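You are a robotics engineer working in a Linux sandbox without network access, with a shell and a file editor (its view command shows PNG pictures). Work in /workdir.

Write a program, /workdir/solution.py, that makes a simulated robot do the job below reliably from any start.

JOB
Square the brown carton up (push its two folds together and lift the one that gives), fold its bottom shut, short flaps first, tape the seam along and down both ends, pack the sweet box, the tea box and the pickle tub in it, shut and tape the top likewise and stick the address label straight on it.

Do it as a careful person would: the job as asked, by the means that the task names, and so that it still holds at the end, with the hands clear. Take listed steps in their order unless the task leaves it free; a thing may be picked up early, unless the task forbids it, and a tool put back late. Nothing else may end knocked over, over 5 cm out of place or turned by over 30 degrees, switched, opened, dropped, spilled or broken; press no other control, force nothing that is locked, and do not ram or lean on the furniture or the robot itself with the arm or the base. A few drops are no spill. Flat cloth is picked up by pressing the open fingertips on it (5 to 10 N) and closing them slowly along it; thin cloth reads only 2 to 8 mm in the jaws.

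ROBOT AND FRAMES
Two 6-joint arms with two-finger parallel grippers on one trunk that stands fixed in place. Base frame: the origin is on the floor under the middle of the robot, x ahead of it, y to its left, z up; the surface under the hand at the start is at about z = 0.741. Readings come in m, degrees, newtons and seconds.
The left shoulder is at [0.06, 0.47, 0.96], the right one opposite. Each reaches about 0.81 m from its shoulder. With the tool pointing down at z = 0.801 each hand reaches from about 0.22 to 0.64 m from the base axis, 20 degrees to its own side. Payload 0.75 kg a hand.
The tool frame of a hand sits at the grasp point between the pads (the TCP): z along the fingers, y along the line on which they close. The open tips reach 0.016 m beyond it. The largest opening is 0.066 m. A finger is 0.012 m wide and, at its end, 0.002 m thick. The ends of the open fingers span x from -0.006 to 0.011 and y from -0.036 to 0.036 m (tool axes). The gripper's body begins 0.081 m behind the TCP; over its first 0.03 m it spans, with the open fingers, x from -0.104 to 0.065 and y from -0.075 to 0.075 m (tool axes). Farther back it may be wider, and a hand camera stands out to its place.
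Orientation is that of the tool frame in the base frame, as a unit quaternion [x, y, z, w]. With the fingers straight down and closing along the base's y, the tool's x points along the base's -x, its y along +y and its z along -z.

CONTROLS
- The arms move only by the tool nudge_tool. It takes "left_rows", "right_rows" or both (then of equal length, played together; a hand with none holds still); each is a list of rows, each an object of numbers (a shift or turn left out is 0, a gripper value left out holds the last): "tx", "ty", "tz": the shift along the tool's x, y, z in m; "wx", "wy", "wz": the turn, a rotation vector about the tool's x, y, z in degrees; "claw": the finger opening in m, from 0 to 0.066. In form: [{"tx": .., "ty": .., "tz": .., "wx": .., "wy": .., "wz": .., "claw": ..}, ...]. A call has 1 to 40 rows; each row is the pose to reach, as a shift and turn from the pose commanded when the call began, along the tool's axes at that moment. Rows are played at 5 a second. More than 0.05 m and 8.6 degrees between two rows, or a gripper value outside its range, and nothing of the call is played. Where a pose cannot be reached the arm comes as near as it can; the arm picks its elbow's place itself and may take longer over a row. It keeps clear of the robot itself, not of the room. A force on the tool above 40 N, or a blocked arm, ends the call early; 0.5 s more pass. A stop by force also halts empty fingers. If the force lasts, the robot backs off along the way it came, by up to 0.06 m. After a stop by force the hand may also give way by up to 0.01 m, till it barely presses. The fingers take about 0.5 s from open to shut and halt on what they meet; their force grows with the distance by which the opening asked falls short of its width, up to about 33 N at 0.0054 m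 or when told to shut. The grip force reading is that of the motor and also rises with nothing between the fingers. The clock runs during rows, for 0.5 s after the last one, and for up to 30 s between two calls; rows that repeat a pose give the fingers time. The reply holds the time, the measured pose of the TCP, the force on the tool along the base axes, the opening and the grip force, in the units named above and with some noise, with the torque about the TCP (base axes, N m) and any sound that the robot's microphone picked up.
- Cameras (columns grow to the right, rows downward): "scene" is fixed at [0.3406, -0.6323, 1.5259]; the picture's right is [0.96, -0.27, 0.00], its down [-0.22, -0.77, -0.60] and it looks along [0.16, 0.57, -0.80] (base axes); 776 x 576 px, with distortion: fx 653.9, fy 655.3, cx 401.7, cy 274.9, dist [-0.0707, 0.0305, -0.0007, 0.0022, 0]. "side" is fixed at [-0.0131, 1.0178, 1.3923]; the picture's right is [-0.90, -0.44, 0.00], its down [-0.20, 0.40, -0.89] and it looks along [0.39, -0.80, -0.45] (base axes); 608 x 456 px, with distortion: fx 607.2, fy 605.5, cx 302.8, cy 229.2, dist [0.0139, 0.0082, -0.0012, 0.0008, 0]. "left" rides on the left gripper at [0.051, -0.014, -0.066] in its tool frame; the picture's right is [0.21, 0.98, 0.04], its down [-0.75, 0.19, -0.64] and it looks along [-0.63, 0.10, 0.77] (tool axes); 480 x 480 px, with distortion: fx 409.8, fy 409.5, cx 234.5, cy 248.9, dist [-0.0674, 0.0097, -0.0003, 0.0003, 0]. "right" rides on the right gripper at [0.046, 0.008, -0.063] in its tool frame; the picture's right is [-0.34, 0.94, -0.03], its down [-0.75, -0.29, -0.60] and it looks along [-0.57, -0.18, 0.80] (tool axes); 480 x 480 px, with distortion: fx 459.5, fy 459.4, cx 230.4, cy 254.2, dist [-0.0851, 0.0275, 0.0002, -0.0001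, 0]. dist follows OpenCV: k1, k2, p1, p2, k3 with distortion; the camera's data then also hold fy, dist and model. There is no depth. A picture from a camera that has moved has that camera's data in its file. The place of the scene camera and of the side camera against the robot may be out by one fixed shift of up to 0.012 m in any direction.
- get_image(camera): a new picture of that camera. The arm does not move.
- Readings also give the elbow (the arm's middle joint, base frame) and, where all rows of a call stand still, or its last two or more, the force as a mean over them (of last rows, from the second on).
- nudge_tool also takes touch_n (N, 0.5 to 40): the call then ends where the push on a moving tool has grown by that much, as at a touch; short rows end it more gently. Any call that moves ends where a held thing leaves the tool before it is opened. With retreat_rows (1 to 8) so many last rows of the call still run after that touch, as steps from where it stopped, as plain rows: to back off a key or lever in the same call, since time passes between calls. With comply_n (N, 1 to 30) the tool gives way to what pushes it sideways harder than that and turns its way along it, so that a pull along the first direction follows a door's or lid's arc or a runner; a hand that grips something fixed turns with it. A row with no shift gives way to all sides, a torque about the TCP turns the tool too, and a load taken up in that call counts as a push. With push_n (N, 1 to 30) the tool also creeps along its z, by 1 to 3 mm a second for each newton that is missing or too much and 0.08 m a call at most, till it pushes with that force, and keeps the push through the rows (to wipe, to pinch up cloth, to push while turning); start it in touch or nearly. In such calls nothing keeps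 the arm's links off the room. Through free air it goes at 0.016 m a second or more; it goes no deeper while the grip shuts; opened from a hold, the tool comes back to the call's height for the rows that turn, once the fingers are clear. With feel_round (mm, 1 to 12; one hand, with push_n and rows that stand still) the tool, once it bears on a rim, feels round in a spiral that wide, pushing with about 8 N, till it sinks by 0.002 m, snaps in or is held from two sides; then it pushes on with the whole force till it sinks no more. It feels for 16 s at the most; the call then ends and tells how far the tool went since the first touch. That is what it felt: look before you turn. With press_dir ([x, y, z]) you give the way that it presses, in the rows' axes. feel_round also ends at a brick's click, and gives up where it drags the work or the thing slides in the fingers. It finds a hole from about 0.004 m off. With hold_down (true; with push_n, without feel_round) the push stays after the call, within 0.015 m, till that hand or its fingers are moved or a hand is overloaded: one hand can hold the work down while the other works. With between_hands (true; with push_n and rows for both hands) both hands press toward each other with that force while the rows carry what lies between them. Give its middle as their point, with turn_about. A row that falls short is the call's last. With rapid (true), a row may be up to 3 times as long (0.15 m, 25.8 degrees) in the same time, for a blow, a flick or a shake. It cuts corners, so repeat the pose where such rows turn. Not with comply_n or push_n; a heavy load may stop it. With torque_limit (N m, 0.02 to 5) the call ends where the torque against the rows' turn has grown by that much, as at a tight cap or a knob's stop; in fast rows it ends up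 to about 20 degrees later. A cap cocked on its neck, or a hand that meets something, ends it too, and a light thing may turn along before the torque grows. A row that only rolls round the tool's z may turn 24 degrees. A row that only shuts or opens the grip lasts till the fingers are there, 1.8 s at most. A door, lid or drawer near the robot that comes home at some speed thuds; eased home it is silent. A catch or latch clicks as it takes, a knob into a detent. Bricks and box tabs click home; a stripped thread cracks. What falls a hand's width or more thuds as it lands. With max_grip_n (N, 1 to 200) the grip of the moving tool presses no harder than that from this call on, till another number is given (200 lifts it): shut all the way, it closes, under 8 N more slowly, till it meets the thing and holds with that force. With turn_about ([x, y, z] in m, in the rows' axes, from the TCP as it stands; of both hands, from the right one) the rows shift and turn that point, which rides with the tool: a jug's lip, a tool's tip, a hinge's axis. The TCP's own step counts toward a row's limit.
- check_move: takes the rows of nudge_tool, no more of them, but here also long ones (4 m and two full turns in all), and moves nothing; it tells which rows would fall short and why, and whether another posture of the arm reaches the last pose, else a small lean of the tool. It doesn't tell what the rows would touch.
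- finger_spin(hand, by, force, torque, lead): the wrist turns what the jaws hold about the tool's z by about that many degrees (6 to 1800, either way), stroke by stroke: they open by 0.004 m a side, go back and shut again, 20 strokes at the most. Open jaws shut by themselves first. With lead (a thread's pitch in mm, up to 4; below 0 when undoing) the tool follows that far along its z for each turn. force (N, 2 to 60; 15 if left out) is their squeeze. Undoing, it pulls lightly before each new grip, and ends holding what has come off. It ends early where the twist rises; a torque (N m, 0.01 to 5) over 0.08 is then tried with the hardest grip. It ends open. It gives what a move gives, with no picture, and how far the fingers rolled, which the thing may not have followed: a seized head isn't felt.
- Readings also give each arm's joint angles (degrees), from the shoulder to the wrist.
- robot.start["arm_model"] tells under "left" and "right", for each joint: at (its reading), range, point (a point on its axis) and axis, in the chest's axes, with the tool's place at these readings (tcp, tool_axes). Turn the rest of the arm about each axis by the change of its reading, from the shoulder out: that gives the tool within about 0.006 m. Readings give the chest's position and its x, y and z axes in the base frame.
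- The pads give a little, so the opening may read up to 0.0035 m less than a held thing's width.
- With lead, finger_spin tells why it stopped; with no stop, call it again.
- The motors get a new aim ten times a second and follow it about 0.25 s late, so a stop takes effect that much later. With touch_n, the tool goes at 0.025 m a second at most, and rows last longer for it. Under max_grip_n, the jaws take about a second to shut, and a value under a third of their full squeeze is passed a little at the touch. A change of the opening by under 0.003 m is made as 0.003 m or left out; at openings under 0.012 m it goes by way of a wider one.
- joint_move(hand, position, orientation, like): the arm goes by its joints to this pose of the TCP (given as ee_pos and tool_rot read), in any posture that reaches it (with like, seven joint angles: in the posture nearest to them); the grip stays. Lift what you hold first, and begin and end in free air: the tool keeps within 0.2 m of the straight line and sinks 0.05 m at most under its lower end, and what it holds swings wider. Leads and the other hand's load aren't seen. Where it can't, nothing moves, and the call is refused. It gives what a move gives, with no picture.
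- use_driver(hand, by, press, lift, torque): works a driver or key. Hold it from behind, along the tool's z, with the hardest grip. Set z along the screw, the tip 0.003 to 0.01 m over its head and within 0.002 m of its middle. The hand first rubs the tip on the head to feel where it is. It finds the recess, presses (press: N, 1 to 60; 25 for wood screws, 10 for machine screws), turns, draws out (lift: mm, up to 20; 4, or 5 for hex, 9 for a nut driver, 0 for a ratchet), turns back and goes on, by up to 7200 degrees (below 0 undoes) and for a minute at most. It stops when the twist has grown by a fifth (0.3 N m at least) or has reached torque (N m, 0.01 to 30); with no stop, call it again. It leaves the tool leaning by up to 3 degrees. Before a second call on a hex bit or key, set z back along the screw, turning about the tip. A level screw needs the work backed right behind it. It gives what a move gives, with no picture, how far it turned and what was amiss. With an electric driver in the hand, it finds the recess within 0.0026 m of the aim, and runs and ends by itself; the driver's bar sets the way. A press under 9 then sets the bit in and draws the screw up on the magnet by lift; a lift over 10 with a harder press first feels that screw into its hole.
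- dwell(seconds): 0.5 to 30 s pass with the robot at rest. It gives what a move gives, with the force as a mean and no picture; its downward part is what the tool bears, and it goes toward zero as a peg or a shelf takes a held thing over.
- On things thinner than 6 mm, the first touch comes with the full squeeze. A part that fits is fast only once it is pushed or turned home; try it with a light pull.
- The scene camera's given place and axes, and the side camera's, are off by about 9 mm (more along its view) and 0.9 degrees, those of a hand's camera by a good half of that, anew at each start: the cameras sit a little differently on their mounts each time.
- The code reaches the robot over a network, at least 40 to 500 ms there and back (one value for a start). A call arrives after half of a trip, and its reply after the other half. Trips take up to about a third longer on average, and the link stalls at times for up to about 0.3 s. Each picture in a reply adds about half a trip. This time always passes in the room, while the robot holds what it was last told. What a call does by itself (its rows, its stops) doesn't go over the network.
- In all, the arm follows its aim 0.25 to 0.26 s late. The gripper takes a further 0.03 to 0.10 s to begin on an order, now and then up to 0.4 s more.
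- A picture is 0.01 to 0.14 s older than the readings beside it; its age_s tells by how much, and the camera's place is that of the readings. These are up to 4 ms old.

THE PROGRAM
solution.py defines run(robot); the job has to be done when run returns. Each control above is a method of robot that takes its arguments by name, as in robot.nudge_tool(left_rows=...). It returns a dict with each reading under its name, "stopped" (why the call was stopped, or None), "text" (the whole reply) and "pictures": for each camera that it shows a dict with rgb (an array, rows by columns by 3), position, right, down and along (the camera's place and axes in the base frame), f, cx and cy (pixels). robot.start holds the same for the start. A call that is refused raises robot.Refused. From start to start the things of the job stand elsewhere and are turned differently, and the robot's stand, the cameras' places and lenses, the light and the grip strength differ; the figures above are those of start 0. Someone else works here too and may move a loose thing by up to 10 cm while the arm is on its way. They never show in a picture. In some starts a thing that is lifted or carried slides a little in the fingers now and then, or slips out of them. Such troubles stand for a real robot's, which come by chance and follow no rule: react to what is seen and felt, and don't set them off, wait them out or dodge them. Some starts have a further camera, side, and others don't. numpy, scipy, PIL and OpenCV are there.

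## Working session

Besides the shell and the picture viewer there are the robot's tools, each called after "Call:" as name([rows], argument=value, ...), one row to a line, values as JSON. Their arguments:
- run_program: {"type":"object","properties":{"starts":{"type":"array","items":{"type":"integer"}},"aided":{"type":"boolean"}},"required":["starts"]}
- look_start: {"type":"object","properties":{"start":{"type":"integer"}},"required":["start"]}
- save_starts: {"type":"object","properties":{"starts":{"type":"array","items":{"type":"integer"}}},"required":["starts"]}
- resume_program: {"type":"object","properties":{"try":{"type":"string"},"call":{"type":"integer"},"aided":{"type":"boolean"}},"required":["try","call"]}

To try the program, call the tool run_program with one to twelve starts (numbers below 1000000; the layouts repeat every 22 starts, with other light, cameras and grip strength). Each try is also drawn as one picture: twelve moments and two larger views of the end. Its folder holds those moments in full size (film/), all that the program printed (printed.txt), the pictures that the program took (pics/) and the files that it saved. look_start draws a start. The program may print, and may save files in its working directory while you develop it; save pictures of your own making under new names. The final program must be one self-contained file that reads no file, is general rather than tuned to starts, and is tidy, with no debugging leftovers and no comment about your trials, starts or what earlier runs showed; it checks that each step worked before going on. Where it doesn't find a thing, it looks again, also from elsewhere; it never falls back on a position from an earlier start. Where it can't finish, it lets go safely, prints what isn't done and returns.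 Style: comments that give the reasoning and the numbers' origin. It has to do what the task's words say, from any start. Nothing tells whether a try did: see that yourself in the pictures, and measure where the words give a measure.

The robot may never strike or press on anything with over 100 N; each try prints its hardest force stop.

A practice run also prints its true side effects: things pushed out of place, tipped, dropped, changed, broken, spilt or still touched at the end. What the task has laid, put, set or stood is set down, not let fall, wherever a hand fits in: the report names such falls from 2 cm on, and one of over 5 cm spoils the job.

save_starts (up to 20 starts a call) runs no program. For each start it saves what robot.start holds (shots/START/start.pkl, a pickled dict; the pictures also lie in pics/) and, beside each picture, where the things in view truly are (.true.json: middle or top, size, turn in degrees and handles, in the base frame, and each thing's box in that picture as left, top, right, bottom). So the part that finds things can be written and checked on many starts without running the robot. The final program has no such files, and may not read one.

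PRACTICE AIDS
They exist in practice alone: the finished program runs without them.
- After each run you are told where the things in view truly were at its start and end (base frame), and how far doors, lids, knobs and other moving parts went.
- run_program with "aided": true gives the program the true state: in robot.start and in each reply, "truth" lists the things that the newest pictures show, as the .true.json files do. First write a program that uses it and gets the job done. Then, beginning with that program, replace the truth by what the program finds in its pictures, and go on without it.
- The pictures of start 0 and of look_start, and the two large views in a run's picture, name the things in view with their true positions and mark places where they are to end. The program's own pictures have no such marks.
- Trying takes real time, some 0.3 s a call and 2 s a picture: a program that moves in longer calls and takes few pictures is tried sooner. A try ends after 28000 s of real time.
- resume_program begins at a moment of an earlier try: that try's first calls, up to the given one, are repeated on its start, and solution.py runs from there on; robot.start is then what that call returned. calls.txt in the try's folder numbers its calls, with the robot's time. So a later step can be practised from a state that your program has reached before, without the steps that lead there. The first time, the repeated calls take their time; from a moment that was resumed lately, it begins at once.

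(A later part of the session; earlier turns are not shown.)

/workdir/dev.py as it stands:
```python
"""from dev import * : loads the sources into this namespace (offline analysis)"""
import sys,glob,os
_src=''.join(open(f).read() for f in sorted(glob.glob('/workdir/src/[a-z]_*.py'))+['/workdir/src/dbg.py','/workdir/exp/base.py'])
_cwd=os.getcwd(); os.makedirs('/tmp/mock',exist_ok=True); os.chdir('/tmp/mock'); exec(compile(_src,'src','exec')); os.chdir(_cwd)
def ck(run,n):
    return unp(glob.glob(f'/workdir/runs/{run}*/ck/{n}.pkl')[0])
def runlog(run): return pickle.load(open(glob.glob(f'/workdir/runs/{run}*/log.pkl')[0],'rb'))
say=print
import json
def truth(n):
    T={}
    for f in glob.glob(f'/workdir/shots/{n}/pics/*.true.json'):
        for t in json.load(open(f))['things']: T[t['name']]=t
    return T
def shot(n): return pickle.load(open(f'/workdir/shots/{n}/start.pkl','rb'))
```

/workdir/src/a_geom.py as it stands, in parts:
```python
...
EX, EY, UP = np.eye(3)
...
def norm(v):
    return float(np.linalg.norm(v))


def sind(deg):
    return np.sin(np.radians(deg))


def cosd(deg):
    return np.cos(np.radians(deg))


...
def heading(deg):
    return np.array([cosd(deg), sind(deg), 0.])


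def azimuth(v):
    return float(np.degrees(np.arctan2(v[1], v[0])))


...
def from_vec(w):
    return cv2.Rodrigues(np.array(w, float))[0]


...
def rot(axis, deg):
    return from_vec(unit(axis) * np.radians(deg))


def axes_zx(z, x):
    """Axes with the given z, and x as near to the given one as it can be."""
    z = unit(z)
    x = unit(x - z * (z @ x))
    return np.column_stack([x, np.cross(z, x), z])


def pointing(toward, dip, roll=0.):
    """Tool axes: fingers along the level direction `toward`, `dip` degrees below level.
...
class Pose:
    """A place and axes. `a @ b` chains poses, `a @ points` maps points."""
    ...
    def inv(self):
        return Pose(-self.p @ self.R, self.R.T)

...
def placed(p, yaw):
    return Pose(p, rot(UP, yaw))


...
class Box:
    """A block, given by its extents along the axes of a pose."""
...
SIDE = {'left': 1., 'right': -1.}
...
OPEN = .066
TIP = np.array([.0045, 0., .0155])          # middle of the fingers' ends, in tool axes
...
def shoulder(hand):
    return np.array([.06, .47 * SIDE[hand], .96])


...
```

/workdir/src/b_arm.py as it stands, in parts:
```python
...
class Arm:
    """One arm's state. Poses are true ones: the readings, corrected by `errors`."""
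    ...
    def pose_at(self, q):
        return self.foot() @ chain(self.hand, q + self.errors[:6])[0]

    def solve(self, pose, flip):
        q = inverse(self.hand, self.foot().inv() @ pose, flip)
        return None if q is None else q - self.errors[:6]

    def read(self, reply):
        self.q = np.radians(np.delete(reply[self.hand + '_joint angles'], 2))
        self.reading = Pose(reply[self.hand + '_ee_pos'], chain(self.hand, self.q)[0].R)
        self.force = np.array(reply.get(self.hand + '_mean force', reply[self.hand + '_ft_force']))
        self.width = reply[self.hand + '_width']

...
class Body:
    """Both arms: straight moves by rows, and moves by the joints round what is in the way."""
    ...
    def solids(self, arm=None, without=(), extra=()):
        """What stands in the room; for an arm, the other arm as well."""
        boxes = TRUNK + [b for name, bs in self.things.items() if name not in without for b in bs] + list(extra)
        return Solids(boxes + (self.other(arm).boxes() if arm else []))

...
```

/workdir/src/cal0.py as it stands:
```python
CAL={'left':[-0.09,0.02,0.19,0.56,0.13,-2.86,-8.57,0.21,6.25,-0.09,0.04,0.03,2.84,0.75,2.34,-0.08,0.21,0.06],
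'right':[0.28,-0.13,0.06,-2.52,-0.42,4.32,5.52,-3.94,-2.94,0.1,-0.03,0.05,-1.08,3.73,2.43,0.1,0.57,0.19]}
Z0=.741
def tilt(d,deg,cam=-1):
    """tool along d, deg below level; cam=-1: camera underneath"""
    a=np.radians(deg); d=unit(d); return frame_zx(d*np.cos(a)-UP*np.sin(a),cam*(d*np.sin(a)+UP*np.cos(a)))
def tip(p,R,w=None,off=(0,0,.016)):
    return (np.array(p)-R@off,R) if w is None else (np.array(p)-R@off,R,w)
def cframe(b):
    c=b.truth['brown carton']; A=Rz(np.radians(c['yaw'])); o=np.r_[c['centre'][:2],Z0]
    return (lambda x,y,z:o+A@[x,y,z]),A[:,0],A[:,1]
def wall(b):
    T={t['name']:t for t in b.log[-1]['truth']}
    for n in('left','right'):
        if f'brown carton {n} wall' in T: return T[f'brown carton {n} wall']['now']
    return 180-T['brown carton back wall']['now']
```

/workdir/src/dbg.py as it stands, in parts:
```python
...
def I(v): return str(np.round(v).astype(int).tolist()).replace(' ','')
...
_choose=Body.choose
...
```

View /workdir/v/b.png

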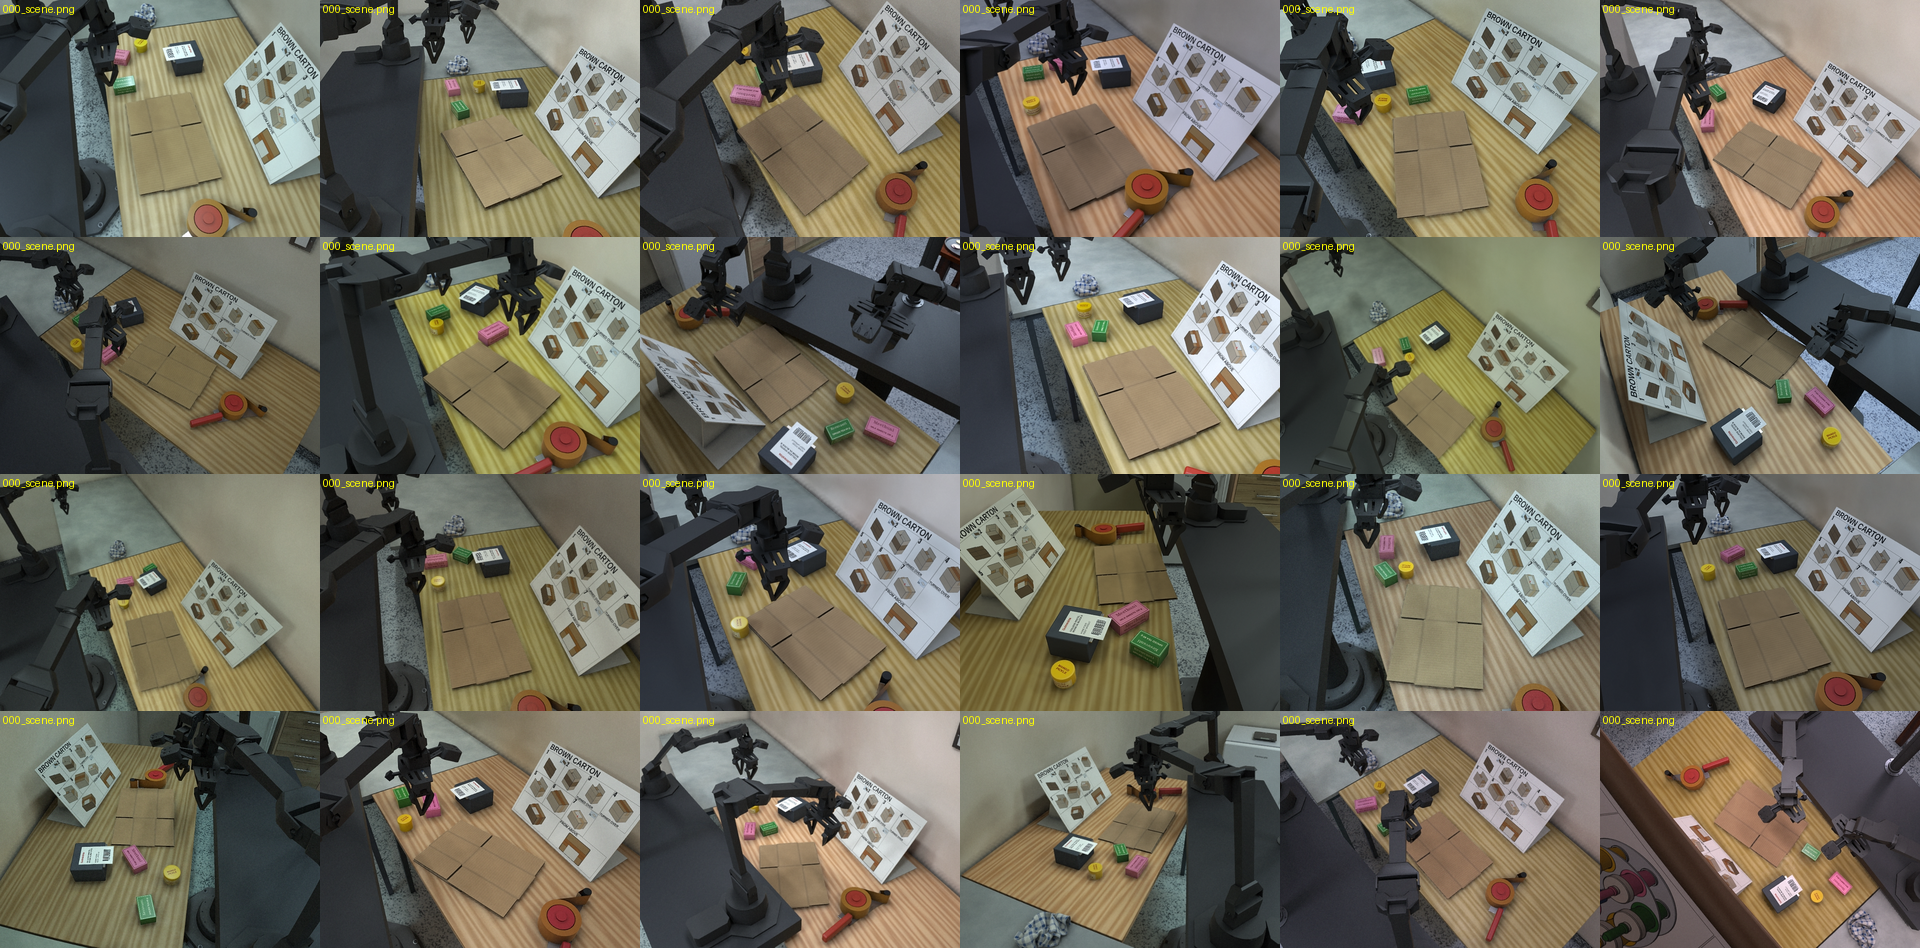

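View /workdir/v/a.png

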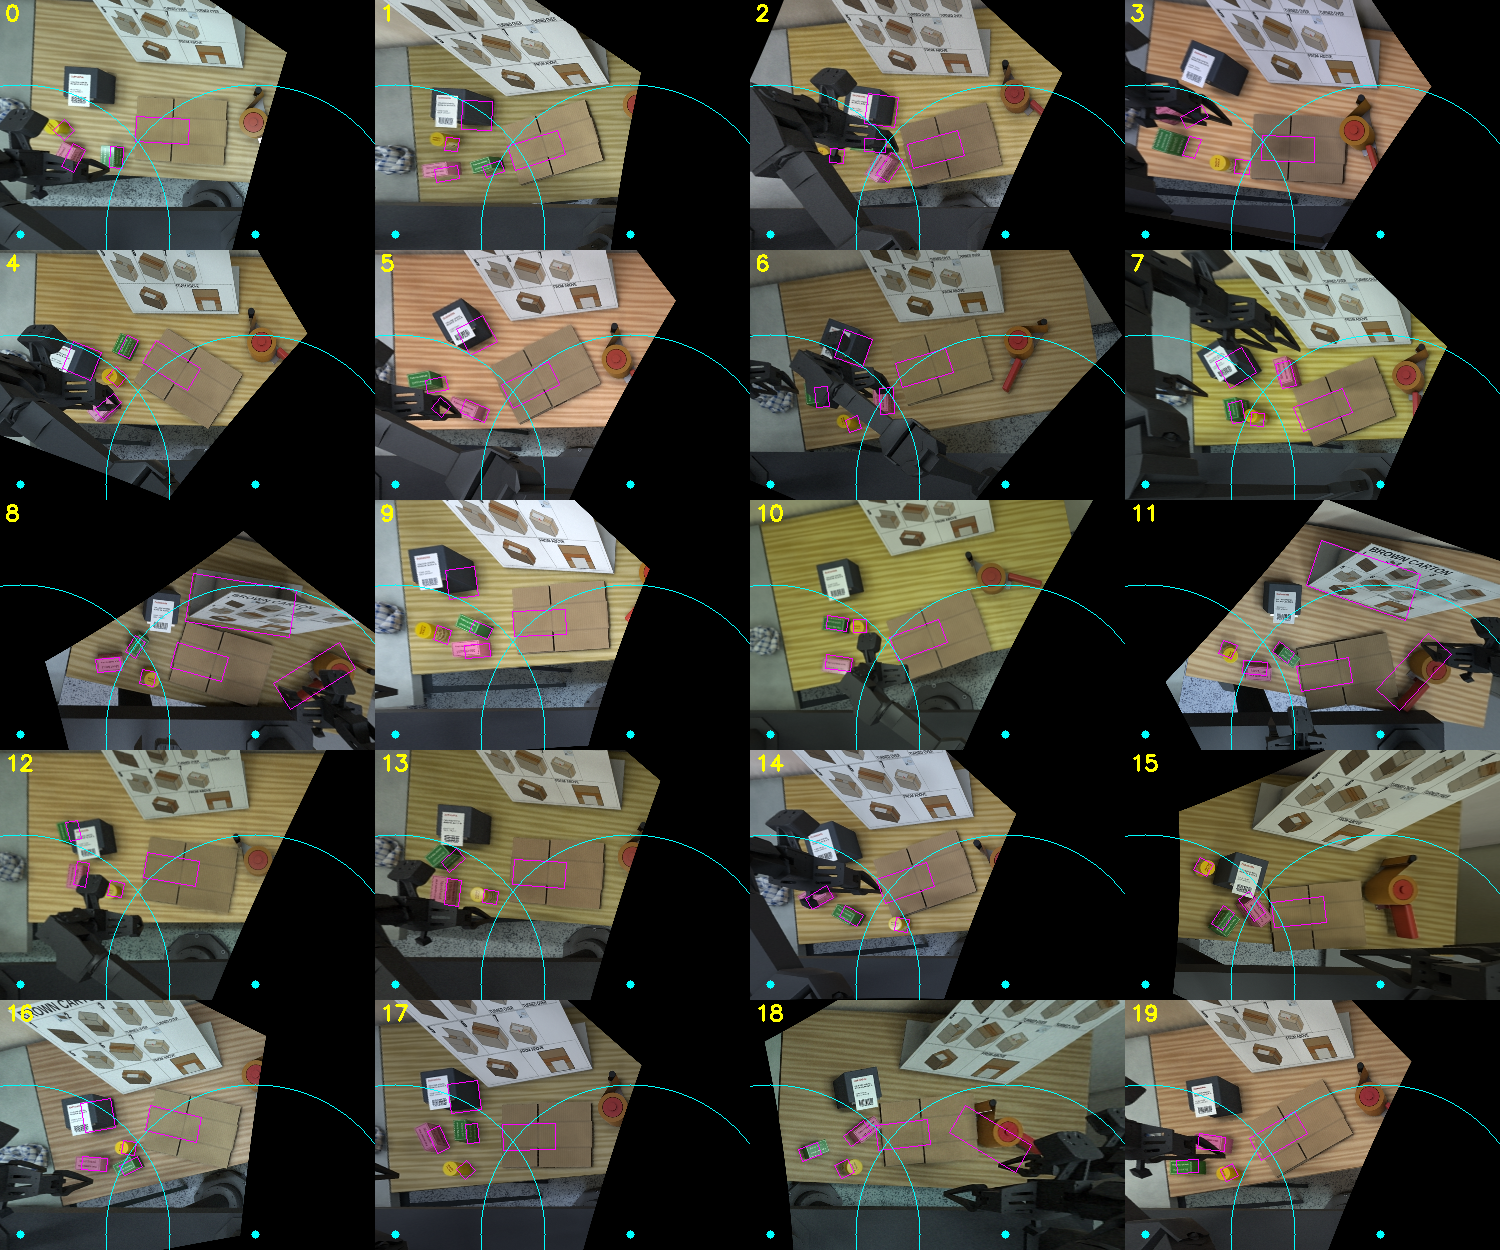

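```bash
cd /workdir && cat an/flatfit.py an/lib.py; cat exp/e3.py; ls runs/003_start0 runs/003_start0/p | head -60
```

```text
exec(open('an/truecam.py').read().split('def solve')[0])
from scipy.ndimage import map_coordinates
def flat_segments():
    # (a0,u0,a1,u1,kind) a: to the right from the front wall's middle; interior lies to the left of direction
    zl=lambda a: .0058+.0052*min(1,(a+.105)/.15)
    G=.0035; out=[]
    def add(a0,u0,a1,u1,kind,inward=(0,0)):
        n=max(1,round(np.hypot(a1-a0,u1-u0)/.022))
        for k in range(n):
            t=(k+np.linspace(.1,.9,9))/n; a=a0+(a1-a0)*t; u=u0+(u1-u0)*t
            out.append((np.column_stack([a,u,[zl(x) for x in a]]),kind,np.array([*inward,0.])))
    for s in(1,-1):
        add(-.105+G,s*.1215,.045-G,s*.1215,'e',(0,-s)); add(.045+G,s*.1255,.255-G,s*.1255,'e',(0,-s))
        add(-.105+G,s*.05,-.105+G,s*.12,'e',(1,0)); add(.255-G,s*.054,.255-G,s*.124,'e',(-1,0))
        add(.045-G,s*.052,.045-G,s*.12,'e',(-1,0)); add(.045+G,s*.052,.045+G,s*.12,'e',(1,0))
        add(-.1,s*.0465,.04,s*.0465,'l',(0,1)); add(.05,s*.0505,.25,s*.0505,'l',(0,1))
    add(-.105,-.044,-.105,.044,'e',(1,0)); add(.255,-.046,.255,.046,'e',(-1,0)); add(.045,-.042,.045,.042,'l',(1,0))
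    return np.array([o[0] for o in out]),np.array([o[1]=='e' for o in out]),np.array([o[2] for o in out])
def axes(pic):
    U,_,V=np.linalg.svd(np.column_stack([pic['right'],pic['down'],pic['along']])); return U@V

def feats(rgb):
    l=np.log(cv2.GaussianBlur(rgb.astype(np.float32),(0,0),.6)+8)
    return np.dstack([l.mean(2),2*(l[...,0]-l[...,2]),3*(l[...,0]-l[...,1])])
def samp(F,uv):
    sh=uv.shape[:-1]; m=uv.reshape(-1,sh[-1],2).astype(np.float32)
    return cv2.remap(F,m[...,0],m[...,1],cv2.INTER_LINEAR,borderMode=cv2.BORDER_CONSTANT,borderValue=(np.nan,)*3).reshape(*sh,-1)
def scores(pic,F,c,C,P,ise,inw,R):
    uv=proj(pic,c,C,P); t=uv[:,-1]-uv[:,0]; n=t[:,::-1]*[1,-1]/np.linalg.norm(t,axis=1)[:,None]
    s=((proj(pic,c,C,P[:,4]+inw*.001)-uv[:,4])*n).sum(1); n*=-np.sign(s)[:,None]; ppm=abs(s)
    M=10; d=np.arange(-R-M,R+M+1)
    pr=samp(F,uv[:,:,None]+d[:,None]*n[:,None,None]).mean(1)
    at=lambda k: pr[:,M+k:M+k+2*R+1]
    g=np.linalg.norm(at(1)-at(-1),axis=2); un=np.linalg.norm((at(-2)+at(-3))/2-(at(-5)+at(-6)+at(-7))/3,axis=2)
    e=np.log1p(g/.03)*np.exp(-(un/(.08+.2*g))**2)*(at(-3)[...,1]>.5)*(at(-3)[...,0]>4)
    w=np.clip(np.round(ppm*3.5),2,8).astype(int); i=np.arange(len(P))[:,None]; j=M+np.arange(2*R+1)
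    l=np.minimum(pr[i,j+w[:,None],0],pr[i,j-w[:,None],0])-(at(0)*2+at(1)+at(-1))[...,0]/4
    l2=(pr[i,j+w[:,None],0]+pr[i,j-w[:,None],0])/2-(at(0)*2+at(1)+at(-1))[...,0]/4
    l=np.log1p(np.clip(l2,0,.2)/.03)*(l>0)*(at(0)[...,1]>.5)*(l2<.3)
    return np.nan_to_num(np.where(ise[:,None],e,l)),uv[:,4],n
def fitcam(pic,P,ise,inw,rng=7):
    F=feats(pic['rgb']); c=pic['position']; C0=axes(pic); x=np.zeros(6)
    cam=lambda x:(c+x[:3]/1e3,Rv(np.radians(x[3:]))@C0)
    keep=((P[:,4]-c)@C0)[:,2]/np.linalg.norm(P[:,4]-c,axis=1)>.7; P,ise,inw=P[keep],ise[keep],inw[keep]
    for R,span,st in((70,rng,.35),(30,2.5,.25)):
        S,uv,n=scores(pic,F,*cam(x),P,ise,inw,R); S=cv2.dilate(S,np.ones((1,7)))
        J=np.array([((proj(pic,*cam(x+np.r_[0,0,0,C0[:,k]*.1]),P[:,4])-uv)*n).sum(1)*10 for k in range(3)])
        g=np.arange(-span,span+.01,st); G=np.array(np.meshgrid(g,g,g[::2])).reshape(3,-1).T
        sc=S[np.arange(len(P)),np.clip(np.round(G@J).astype(int)+R,0,2*R)].sum(1)
        x[3:]+=C0@G[sc.argmax()]
    for R in(12,8,5,3,3):
        S,uv,n=scores(pic,F,*cam(x),P,ise,inw,R); k=np.clip(S.argmax(1),1,2*R-1); i=np.arange(len(P))
        a,b,d=S[i,k-1],S[i,k],S[i,k+1]; off=k-R+np.clip(.5*(a-d)/np.minimum(a-2*b+d,-1e-6),-.5,.5); w=np.clip(b-.4,0,1)*(b>=a)*(b>=d)
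        tgt=(uv*n).sum(1)+off
        s=least_squares(lambda x:np.r_[((proj(pic,*cam(x),P[:,4])*n).sum(1)-tgt)*w,x[:3]*.01*R],x,loss='cauchy',f_scale=R/4); x=s.x
    r=s.fun[:-3]; good=(w>.3)&(abs(r)<1.2*w)
    im=pic['rgb'].copy()
    for p,gd in zip(proj(pic,*cam(x),P),good): cv2.line(im,tuple(p[1].round().astype(int)),tuple(p[-2].round().astype(int)),(0,255,0) if gd else (255,0,0),1)
    return x,s.jac,good.sum(),(w>.3).sum(),np.median(abs(r[w>.3])),im
if __name__=='__main__':
    import sys
    run=sys.argv[1]
    L=pickle.load(open(f'runs/{run}/log.pkl','rb')); T={}
    for e in L:
        for t in e['truth']: T[t['name']]=t
    def f(g):
        P=panels(T,np.r_[g,np.zeros(6)]); return np.concatenate([P[n].mean(0)-T[n]['centre'] for n in P if n in T and n.startswith('brown')])*1e3
    g=least_squares(f,np.zeros(3)).x; c=T['brown carton']; R=Rz(np.radians(c['yaw']+g[2])); o=np.array(c['centre'])+[g[0]/1e3,g[1]/1e3,0]
    P,ise,inw=flat_segments(); P=P@R.T+o; inw=inw@R.T; out=[]; ims=[]
    for e in L:
        if e['kind']!='pic': continue
        h,pic=next(iter(e['pictures'].items()))
        x,J,ng,nw,med,im=fitcam(pic,P,ise,inw,7 if h in SIDE else 2); print(h,x,ng,nw,round(med,2)); ims.append(cv2.resize(im,(240,240),interpolation=cv2.INTER_AREA))
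        out.append(dict(h=h,x=x,J=J,ok=ng/max(nw,1),n=ng,last=e['last'],cmd=e['cmd'],pic={k:v for k,v in pic.items() if k!='rgb'}))
    pickle.dump(out,open(f'an/{run}_cams.pkl','wb'))
exec(open('an/flatfit.py').read().split("if __name__")[0])
exec(open('src/cal0.py').read())
import glob
def load(run): return pickle.load(open(glob.glob(f'runs/{run}*')[0]+'/log.pkl','rb'))
def camof(e):
    h,pic=next(iter(e['pictures'].items()))
    if h not in SIDE:
        x=np.array({'scene':[6.09,5.12,-1.39,-.17,.54,.3],'side':[12.3,4.57,-12.09,-.23,-.38,-.41]}[h])
        return pic,pic['position']+x[:3]/1e3,Rv(np.radians(x[3:]))@axes(pic)
    a=e['arms'][h]; R=fk(h,a['q'])[1]; p=np.array(e['last'][h+'_ee_pos']); z=a['cal']
    return pic,a['p']+a['R']@(R.T@(pic['position']-p)+z[6:9]/1e3),a['R']@Rv(np.radians(z[9:12]))@R.T@axes(pic)
def ortho(e,o,ex,ey,xr,yr,res=.0005,grid=.02,gamma=.6):
    pic,c,C=camof(e); xs=np.arange(*xr,res); ys=np.arange(*yr,res)[::-1]
    uv=proj(pic,c,C,o+xs[None,:,None]*np.array(ex)+ys[:,None,None]*np.array(ey)).astype(np.float32)
    im=cv2.remap((255*(pic['rgb']/255.)**gamma).astype(np.uint8),uv[...,0],uv[...,1],cv2.INTER_CUBIC); g=im.copy()
    for x in np.arange(np.ceil(xr[0]/grid)*grid,xr[1],grid):
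        i=int(round((x-xr[0])/res)); cv2.line(g,(i,0),(i,9999),(0,255,255)); cv2.putText(im,f'{x*1000:.0f}',(i+2,12),0,.35,(255,0,0)); cv2.putText(g,f'{x*1000:.0f}',(i+2,12),0,.35,(255,0,0))
    for y in np.arange(np.ceil(yr[0]/grid)*grid,yr[1],grid):
        i=int(round((ys[0]-y)/res)); cv2.line(g,(0,i),(9999,i),(0,255,255)); cv2.putText(im,f'{y*1000:.0f}',(2,i-2),0,.35,(255,0,0)); cv2.putText(g,f'{y*1000:.0f}',(2,i-2),0,.35,(255,0,0))
    return cv2.addWeighted(im,.65,g,.35,0)
def out(ims,name='v/a.png'): cv2.imwrite(name,np.hstack(ims)[...,::-1])
def main(b):
    b.move(left=([.4,.2,.96],tilt([0,-1,0],45)),right=([.4,-.12,.9],tilt([1,0,0],90)))
    for w in(.066,0):
        for yaw in((0,45,90,135,180) if w else (180,90,0,-45,-90)):
            b.move(right=([.4,-.12,.9],tilt(rot(UP,yaw)@[1,0,0],90),w),hold=1); b.pic('left')
    b.move(right=([.4,-.12,.9],tilt([1,0,0],90),.066))
    c=b.truth['brown carton']; A=Rz(np.radians(c['yaw'])); o=np.r_[c['centre'][:2],Z0]; a,u=A[:,0],A[:,1]
    P=lambda x,y,z:o+A@[x,y,z]
    RL=tilt(a,70); RR=tilt(-a,70)
    b.move(left=tip(P(-.115,0,.1),RL,.066),right=tip(P(.275,0,.12),RR,.066))
    b.move(left=tip(P(-.115,0,.012),RL),right=tip(P(.275,0,.012),RR)); b.show('above'); b.settle('left','right'); b.show('settled')
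    b.pic('scene','side','left','right')
    for z in(.008,.004,0,-.004,-.008,-.012,-.016,-.008,0,.004):
        b.move(left=tip(P(-.115,0,z),RL),right=tip(P(.275,0,z),RR),hold=2); b.show(f'z{z}')
    b.move(left=tip(P(-.113,0,.001),RL),right=tip(P(.275,0,.002),RR))
    for x in(.265,.26,.255,.25,.245):
        b.move(right=tip(P(x,0,.002),RR),hold=2); b.show(f'x{x}'); b.carton()
    b.pic('scene')
    for th in(5,10,20,30,45,60,75,90):
        t=np.radians(th); RR=tilt(-a,max(70-th,25))
        b.move(right=tip(P(.105+.14*np.cos(t),0,.14*np.sin(t)),RR),step=.008); b.show(f'th{th}'); b.carton()
        if th in(20,45,90): b.pic('side','scene')
    b.dwell(2); b.carton()
    for th in(80,70,60,45):
        t=np.radians(th)
        b.move(right=tip(P(.105+.14*np.cos(t),0,.14*np.sin(t)),RR),step=.008); b.carton(f'back{th}')
    b.dwell(5); b.carton(); b.pic('scene')
runs/003_start0:
calls.txt
film
film.png
log.pkl
pics
printed.txt
solution.pyls: cannot access 'runs/003_start0/p': No such file or directory
```

```bash
cd /workdir && ls runs | tail -2 && cat an/errmodel.py && python3 - <<'EOF'
from dev import *
s=shot(0); p=s['pictures']['left']; print({k:(v if k!='rgb' else v.shape) for k,v in p.items()}); print([k for k in s])
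L=runlog('049'); e=[e for e in L if e['kind']=='get_image'][1]; print([k for k in e['reply']]); print(e['reply']['text'][:600])
EOF
```

```text
048_start0
049_start0
exec(open('an/flatfit.py').read().split("if __name__")[0])
def grav(h,q):
    p,R,pts,ax=chain(h,q); t=np.zeros(6)
    for m,c,n in((.8,(pts[1]+pts[2])/2+(pts[2]-pts[1])*.2,2),(.7,(pts[2]+pts[3])/2+(pts[3]-pts[2])*.1,3),(.8,pts[3]+R@[-.012,0,.085],6)):
        t[:n]+=(np.cross(c-pts[:n],-UP*9.81*m)*ax[:n]).sum(1)
    return t
for run in('003_start0','003_start5'):
  O=pickle.load(open(f'an/{run}_cams.pkl','rb'))
  for h in SIDE:
    E=[o for o in O if o['h']==h and o['n']>45 and o['ok']>.83]
    for o in E:
        o['q']=joints(o['last'],h); o['p'],o['R']=fk(h,o['q']); o['g']=grav(h,o['q'])
        o['c']=o['R'].T@(o['pic']['position']-o['p']); o['C']=o['R'].T@axes(o['pic'])
        o['W']=np.linalg.cholesky(np.linalg.inv(np.linalg.inv(o['J'].T@o['J'])*.7**2+np.diag([.5]*3+[.1]*3)**2)).T
        o['tau']=jac(h,o['q'])[:3].T@o['last'][h+'_ft_force']
    print(run,h,len(E),'mount sd',np.std([o['c'] for o in E],0)*1e3)
    def pred(z,o):
        q=o['q']; dq=z[:6]+z[12:18]*o['g']+z[18:24]*np.tanh(o['g']/.05)+z[30:36]*np.sin(q)+z[36:42]*np.cos(q)+z[42:48]*np.tanh(o['tau'])+z[48:54]*q
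        p,R=fk(h,q+np.radians(dq)); B=Rv(np.radians(z[27:30])); p=shoulder(h)+B@(p-shoulder(h))+z[24:27]/1e3; R=B@R
        c=p+R@(o['c']+z[6:9]/1e3); C=R@Rv(np.radians(z[9:12]))@o['C']
        return np.r_[(c-o['pic']['position'])*1e3,np.degrees(rv(C@axes(o['pic']).T))]
    G=dict(off=range(6),mount=range(6,12),comp=range(13,18),back=range(19,24),base=range(24,30),sin=range(30,42),fr=range(42,45),gain=range(48,54))
    sig=np.r_[[.6]*3,[3]*3,[5]*3,[.3]*3,0.1,.3,.3,1,1,5,[.5]*6,[3]*3,[.5]*3,[.5]*12,[.3]*6,[.5]*6]
    for use in(['mount'],['off','mount'],['off','mount','comp'],['off','mount','back'],['off','mount','base'],['off','mount','sin'],['off','mount','fr'],['off','mount','gain'],['off','mount','comp','back'],['off','mount','comp','back','base']):
        idx=np.concatenate([list(G[u]) for u in use])
        def full(y): z=np.zeros(54); z[idx]=y; return z
        s=least_squares(lambda y:np.r_[np.concatenate([o['W']@(pred(full(y),o)-o['x']) for o in E]),y/sig[idx]],np.zeros(len(idx)),loss='soft_l1',f_scale=2)
        r=np.array([pred(full(s.x),o)-o['x'] for o in E])
        print('  ',use,'cost %.0f'%s.cost,np.sqrt((r**2).mean(0)), s.x if use[-1]=='base' and len(use)==3 else '')
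{'position': array([0.2746, 0.1224, 1.1013]), 'right': array([-0.2107,  0.9772, -0.0237]), 'down': array([0.7577, 0.1785, 0.6277]), 'along': array([ 0.6176,  0.1143, -0.7781]), 'f': 409.8, 'cx': 234.5, 'cy': 248.9, 'fy': 409.5, 'dist': array([-0.0674,  0.0097, -0.0003,  0.0003,  0.    ]), 'model': 'radial', 'age_s': 0.024, 'rgb': (480, 480, 3)}
['stopped', 'text', 'time', 'left_ee_pos', 'left_tool_rot', 'left_ft_force', 'left_wrist_torque', 'left_width', 'left_grip_force', 'left_joint angles', 'left_elbow', 'right_ee_pos', 'right_tool_rot', 'right_ft_force', 'right_wrist_torque', 'right_width', 'right_grip_force', 'right_joint angles', 'right_elbow', 'chest position', 'chest axes', 'pictures', 'arm_model']
['stopped', 'text', 'taken', 'truth', 'pictures']
taken
```

```bash
cd /workdir && cat > an/design.py <<'EOF'
from dev import *
import time
class Rb: 
    def __init__(s,n): s.start=shot(n)
def mount(n,h):
    s=shot(n); p=s['pictures'][h]; a=Arm(h); a.read(s)
    return a.reading.inv()@Pose(p['position'],axes_zx(p['along'],p['right']))
for n in range(0,40,5): print(n,[(I(mount(n,h).p*1e3),I(mount(n,h).R[:,2]*100),I(mount(n,h).R[:,0]*100),shot(n)['pictures'][h]['f']) for h in SIDE])
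PRI=np.r_[np.radians([.6]*3+[3]*3),[.003]*3,np.radians([.5]*3),[.005]*3,np.radians([.4]*3)]
def evaluate(n,plan,dist):
    b=Body(Rb(n)); t=truth(n)['brown carton']; C=placed(t['centre'],t['yaw']); tgt=C@[.075,0,0]
    b.things={'all':[Box(Pose(),(.15,1.2),(-1,1),(.6,.84)),Box(Pose(),(tgt[0]+.17,1.2),(-1,.1),(.6,1.02))]}
    rows=[]; P=[];N=[]
    for x in np.arange(-.09,.25,.022):
        for s in(1,-1): P.append([x,s*.125,0]); N.append([0,s,0])
    for y in np.arange(-.11,.12,.022):
        for x in(-.105,.255)+((.045,) if abs(y)>.05 else ()): P.append([x,y,0]); N.append([1,0,0])
    P=np.array(P);N=np.array(N,float); travel=0
    def add(camf,f,half,lowmask):
        def uv(z,dP=0):
            X=camf(z).inv()@(placed(C.p+z[42:45],t['yaw']+np.degrees(z[45]))@(P+dP)); return X[:,:2]/X[:,2:]*f
        z0=np.zeros(46); u=uv(z0); tt=uv(z0,N[:,[1,0,2]]*.001)-u; nn=tt[:,::-1]*[1,-1]/np.linalg.norm(tt,axis=1)[:,None]
        ok=(abs(u)<half).all(1)&~(lowmask&(u[:,1]>20)&(abs(u[:,0])>60))
        J=np.array([((uv(z0+e*1e-5)-u)*nn).sum(1)/1e-5 for e in np.eye(46)]).T[ok]
        # per-view pose noise
        def uvp(d):
            X=(camf(z0)@Pose(d[:3],from_vec(d[3:]))).inv()@(C@P); return X[:,:2]/X[:,2:]*f
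        K=np.array([((uvp(e*1e-5)-u)*nn).sum(1)/1e-5 for e in np.eye(6)]).T[ok]*np.r_[[.0004]*3,np.radians([.1]*3)]
        if ok.sum()>5: rows.append(np.linalg.solve(np.linalg.cholesky(K@K.T+.5**2*np.eye(ok.sum())),J))
    for i,a in enumerate(b.arms):
        M=mount(n,a.hand); az0=azimuth(tgt-shoulder(a.hand))
        for az,dip,roll in plan:
            opts=[]
            for da in(0,-15,15,-30,30):
              for dd in(0,-8,-16,-24,8):
                for dr in(0,-20,20):
                    z=heading(az0+SIDE[a.hand]*(az+da))*cosd(dip+dd)-UP*sind(dip+dd)
                    Cc=Pose(tgt-z*dist,axes_zx(z,np.cross(z,UP))@rot(UP,SIDE[a.hand]*(roll+dr))); opts.append((abs(da)*1e-4+abs(dd)*1.5e-4+abs(dr)*5e-5,[Cc@M.inv()]))
            try: q=_choose(b,a,opts,OPEN,b.solids(),least=.015)[0][0]
            except Failed: print('skip',a.hand,az,dip,roll); continue
            travel+=np.abs(q-a.q).max(); a.q=q
            def camf(z):
                e=z[18*i:18*i+18]; a.errors=e; return a.pose_at(q)@M@Pose(e[12:15],from_vec(e[15:18]))
            add(camf,430,235,True); a.errors=np.zeros(18)
    p=shot(n)['pictures']['scene']; S=Pose(p['position'],axes_zx(p['along'],p['right']))
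    add(lambda z:S@Pose(z[36:39],from_vec(z[39:42])),650,380,False)
    pri=np.r_[PRI,PRI,[.009]*3,np.radians([.9]*3),1,1,.01,1]; J=np.vstack(rows); cov=np.linalg.inv(J.T@J+np.diag(pri**-2.))
    out=[]
    for i,a in enumerate(b.arms):
        for p,R in(((.42,-.05,.92),pointing(-EY*SIDE[a.hand],60,0)),((.42,.25*SIDE[a.hand],.76),pointing(EX,85,180)),((.42,.05*SIDE[a.hand],.9),pointing(-EY*SIDE[a.hand],5,90))):
            a.errors=np.zeros(18); q=a.solve(Pose(p,R),False)
            def tip(z): a.errors=z[18*i:18*i+18]; return a.pose_at(q)@TIP-z[42:45]
            T=np.array([(tip(e*1e-5)-tip(e*0))/1e-5 for e in np.eye(46)]).T; out.append(np.sqrt(np.trace(T@cov@T.T))*1e3)
    return np.round(out,1),round(travel)
from dev import _choose
plans={'4':[(0,75,130),(35,45,210),(-35,45,270),(-20,65,340)],
'5':[(-25,60,40),(30,45,110),(0,80,180),(-40,40,240),(25,55,310)],
'6':[(-25,60,40),(30,42,100),(0,85,160),(-45,38,200),(30,50,260),(-30,60,330)],
'8':[(-25,60,30),(30,42,70),(-35,40,120),(0,85,160),(30,38,200),(-45,40,240),(30,50,290),(-30,70,330)]}
for k,p in plans.items():
  for d in(.3,.38):
    for n in(0,8): print(k,d,n,*evaluate(n,p,d))
EOF
PYTHONPATH=. python3 an/design.py
```

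```text
Traceback (most recent call last):
  File "/workdir/an/design.py", line 1, in <module>
    from dev import *
  File "/workdir/dev.py", line 4, in <module>
    _cwd=os.getcwd(); os.makedirs('/tmp/mock',exist_ok=True); os.chdir('/tmp/mock'); exec(compile(_src,'src','exec')); os.chdir(_cwd)
                                                                                     ~~~~^^^^^^^^^^^^^^^^^^^^^^^^^^^^
  File "src", line 5, in <module>
    def ck(run,n):
    ^^^^^^^^^^
ModuleNotFoundError: No module named 'cv2'
```

```bash
cd /workdir && printf '#!/bin/sh\nPYTHONPATH=/workdir:$PYTHONPATH exec python3 "$@"\n' > py && chmod +x py && ./py an/design.py
```

```text
0 [('[52,-14,-66]', '[-63,10,77]', '[22,98,4]', 409.8), ('[46,9,-64]', '[-57,-18,80]', '[-34,94,-3]', 459.5)]
5 [('[52,-11,-64]', '[-52,16,84]', '[25,97,-3]', 428.8), ('[53,19,-70]', '[-59,-14,80]', '[-18,98,4]', 467.8)]
10 [('[54,-9,-65]', '[-64,14,75]', '[31,95,9]', 465.0), ('[54,13,-69]', '[-59,-19,78]', '[-29,96,1]', 479.2)]
15 [('[52,-16,-65]', '[-59,8,80]', '[19,98,4]', 420.0), ('[52,13,-64]', '[-55,-9,83]', '[-31,95,-10]', 486.1)]
20 [('[48,-16,-69]', '[-56,21,80]', '[35,94,0]', 484.2), ('[50,18,-66]', '[-53,-12,84]', '[-22,98,0]', 426.3)]
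25 [('[53,-12,-68]', '[-61,16,78]', '[20,98,-5]', 468.9), ('[53,15,-69]', '[-54,-21,82]', '[-36,93,0]', 435.8)]
30 [('[49,-15,-69]', '[-59,10,80]', '[22,98,3]', 489.5), ('[50,8,-70]', '[-62,-22,75]', '[-28,96,4]', 413.7)]
35 [('[46,-13,-65]', '[-53,16,83]', '[26,97,-2]', 414.5), ('[46,18,-70]', '[-52,-15,84]', '[-33,94,-4]', 486.6)]
4 0.3 0 [2.4 3.2 2.7 2.1 1.9 2.1] 9
skip left 0 75 130
skip left 35 45 210
4 0.3 8 [4.8 5.5 6.9 2.8 1.9 2.6] 9
4 0.38 0 [1.8 2.6 2.1 2.4 2.1 2.3] 8
4 0.38 8 [2.6 3.7 3.  3.1 2.2 2.8] 11
skip left 0 80 180
5 0.3 0 [2.1 2.9 2.4 1.4 1.3 1.4] 12
skip left 0 80 180
5 0.3 8 [2.2 3.5 2.6 1.8 1.2 1.8] 16
skip left 0 80 180
5 0.38 0 [1.4 2.2 1.6 1.3 1.3 1.3] 13
skip left 0 80 180
5 0.38 8 [1.9 3.  2.2 1.9 1.3 2. ] 16
skip left 0 85 160
6 0.3 0 [1.3 2.3 1.5 1.4 1.2 1.3] 16
skip left 0 85 160
skip left -45 38 200
6 0.3 8 [2.8 4.1 3.2 2.1 1.3 2. ] 16
skip left 0 85 160
6 0.38 0 [1.1 2.  1.4 1.3 1.2 1.3] 18
skip left 0 85 160
6 0.38 8 [1.6 2.8 2.  1.7 1.1 1.7] 23
skip left 0 85 160
8 0.3 0 [1.3 2.2 1.5 1.1 1.1 1.1] 24
skip left -35 40 120
skip left 0 85 160
skip left 30 38 200
8 0.3 8 [2.1 3.4 2.5 1.8 1.1 1.7] 22
skip left 0 85 160
8 0.38 0 [0.9 1.8 1.2 1.  1.  1. ] 26
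skip left 0 85 160
8 0.38 8 [1.4 2.6 1.8 1.4 0.9 1.4] 27
```

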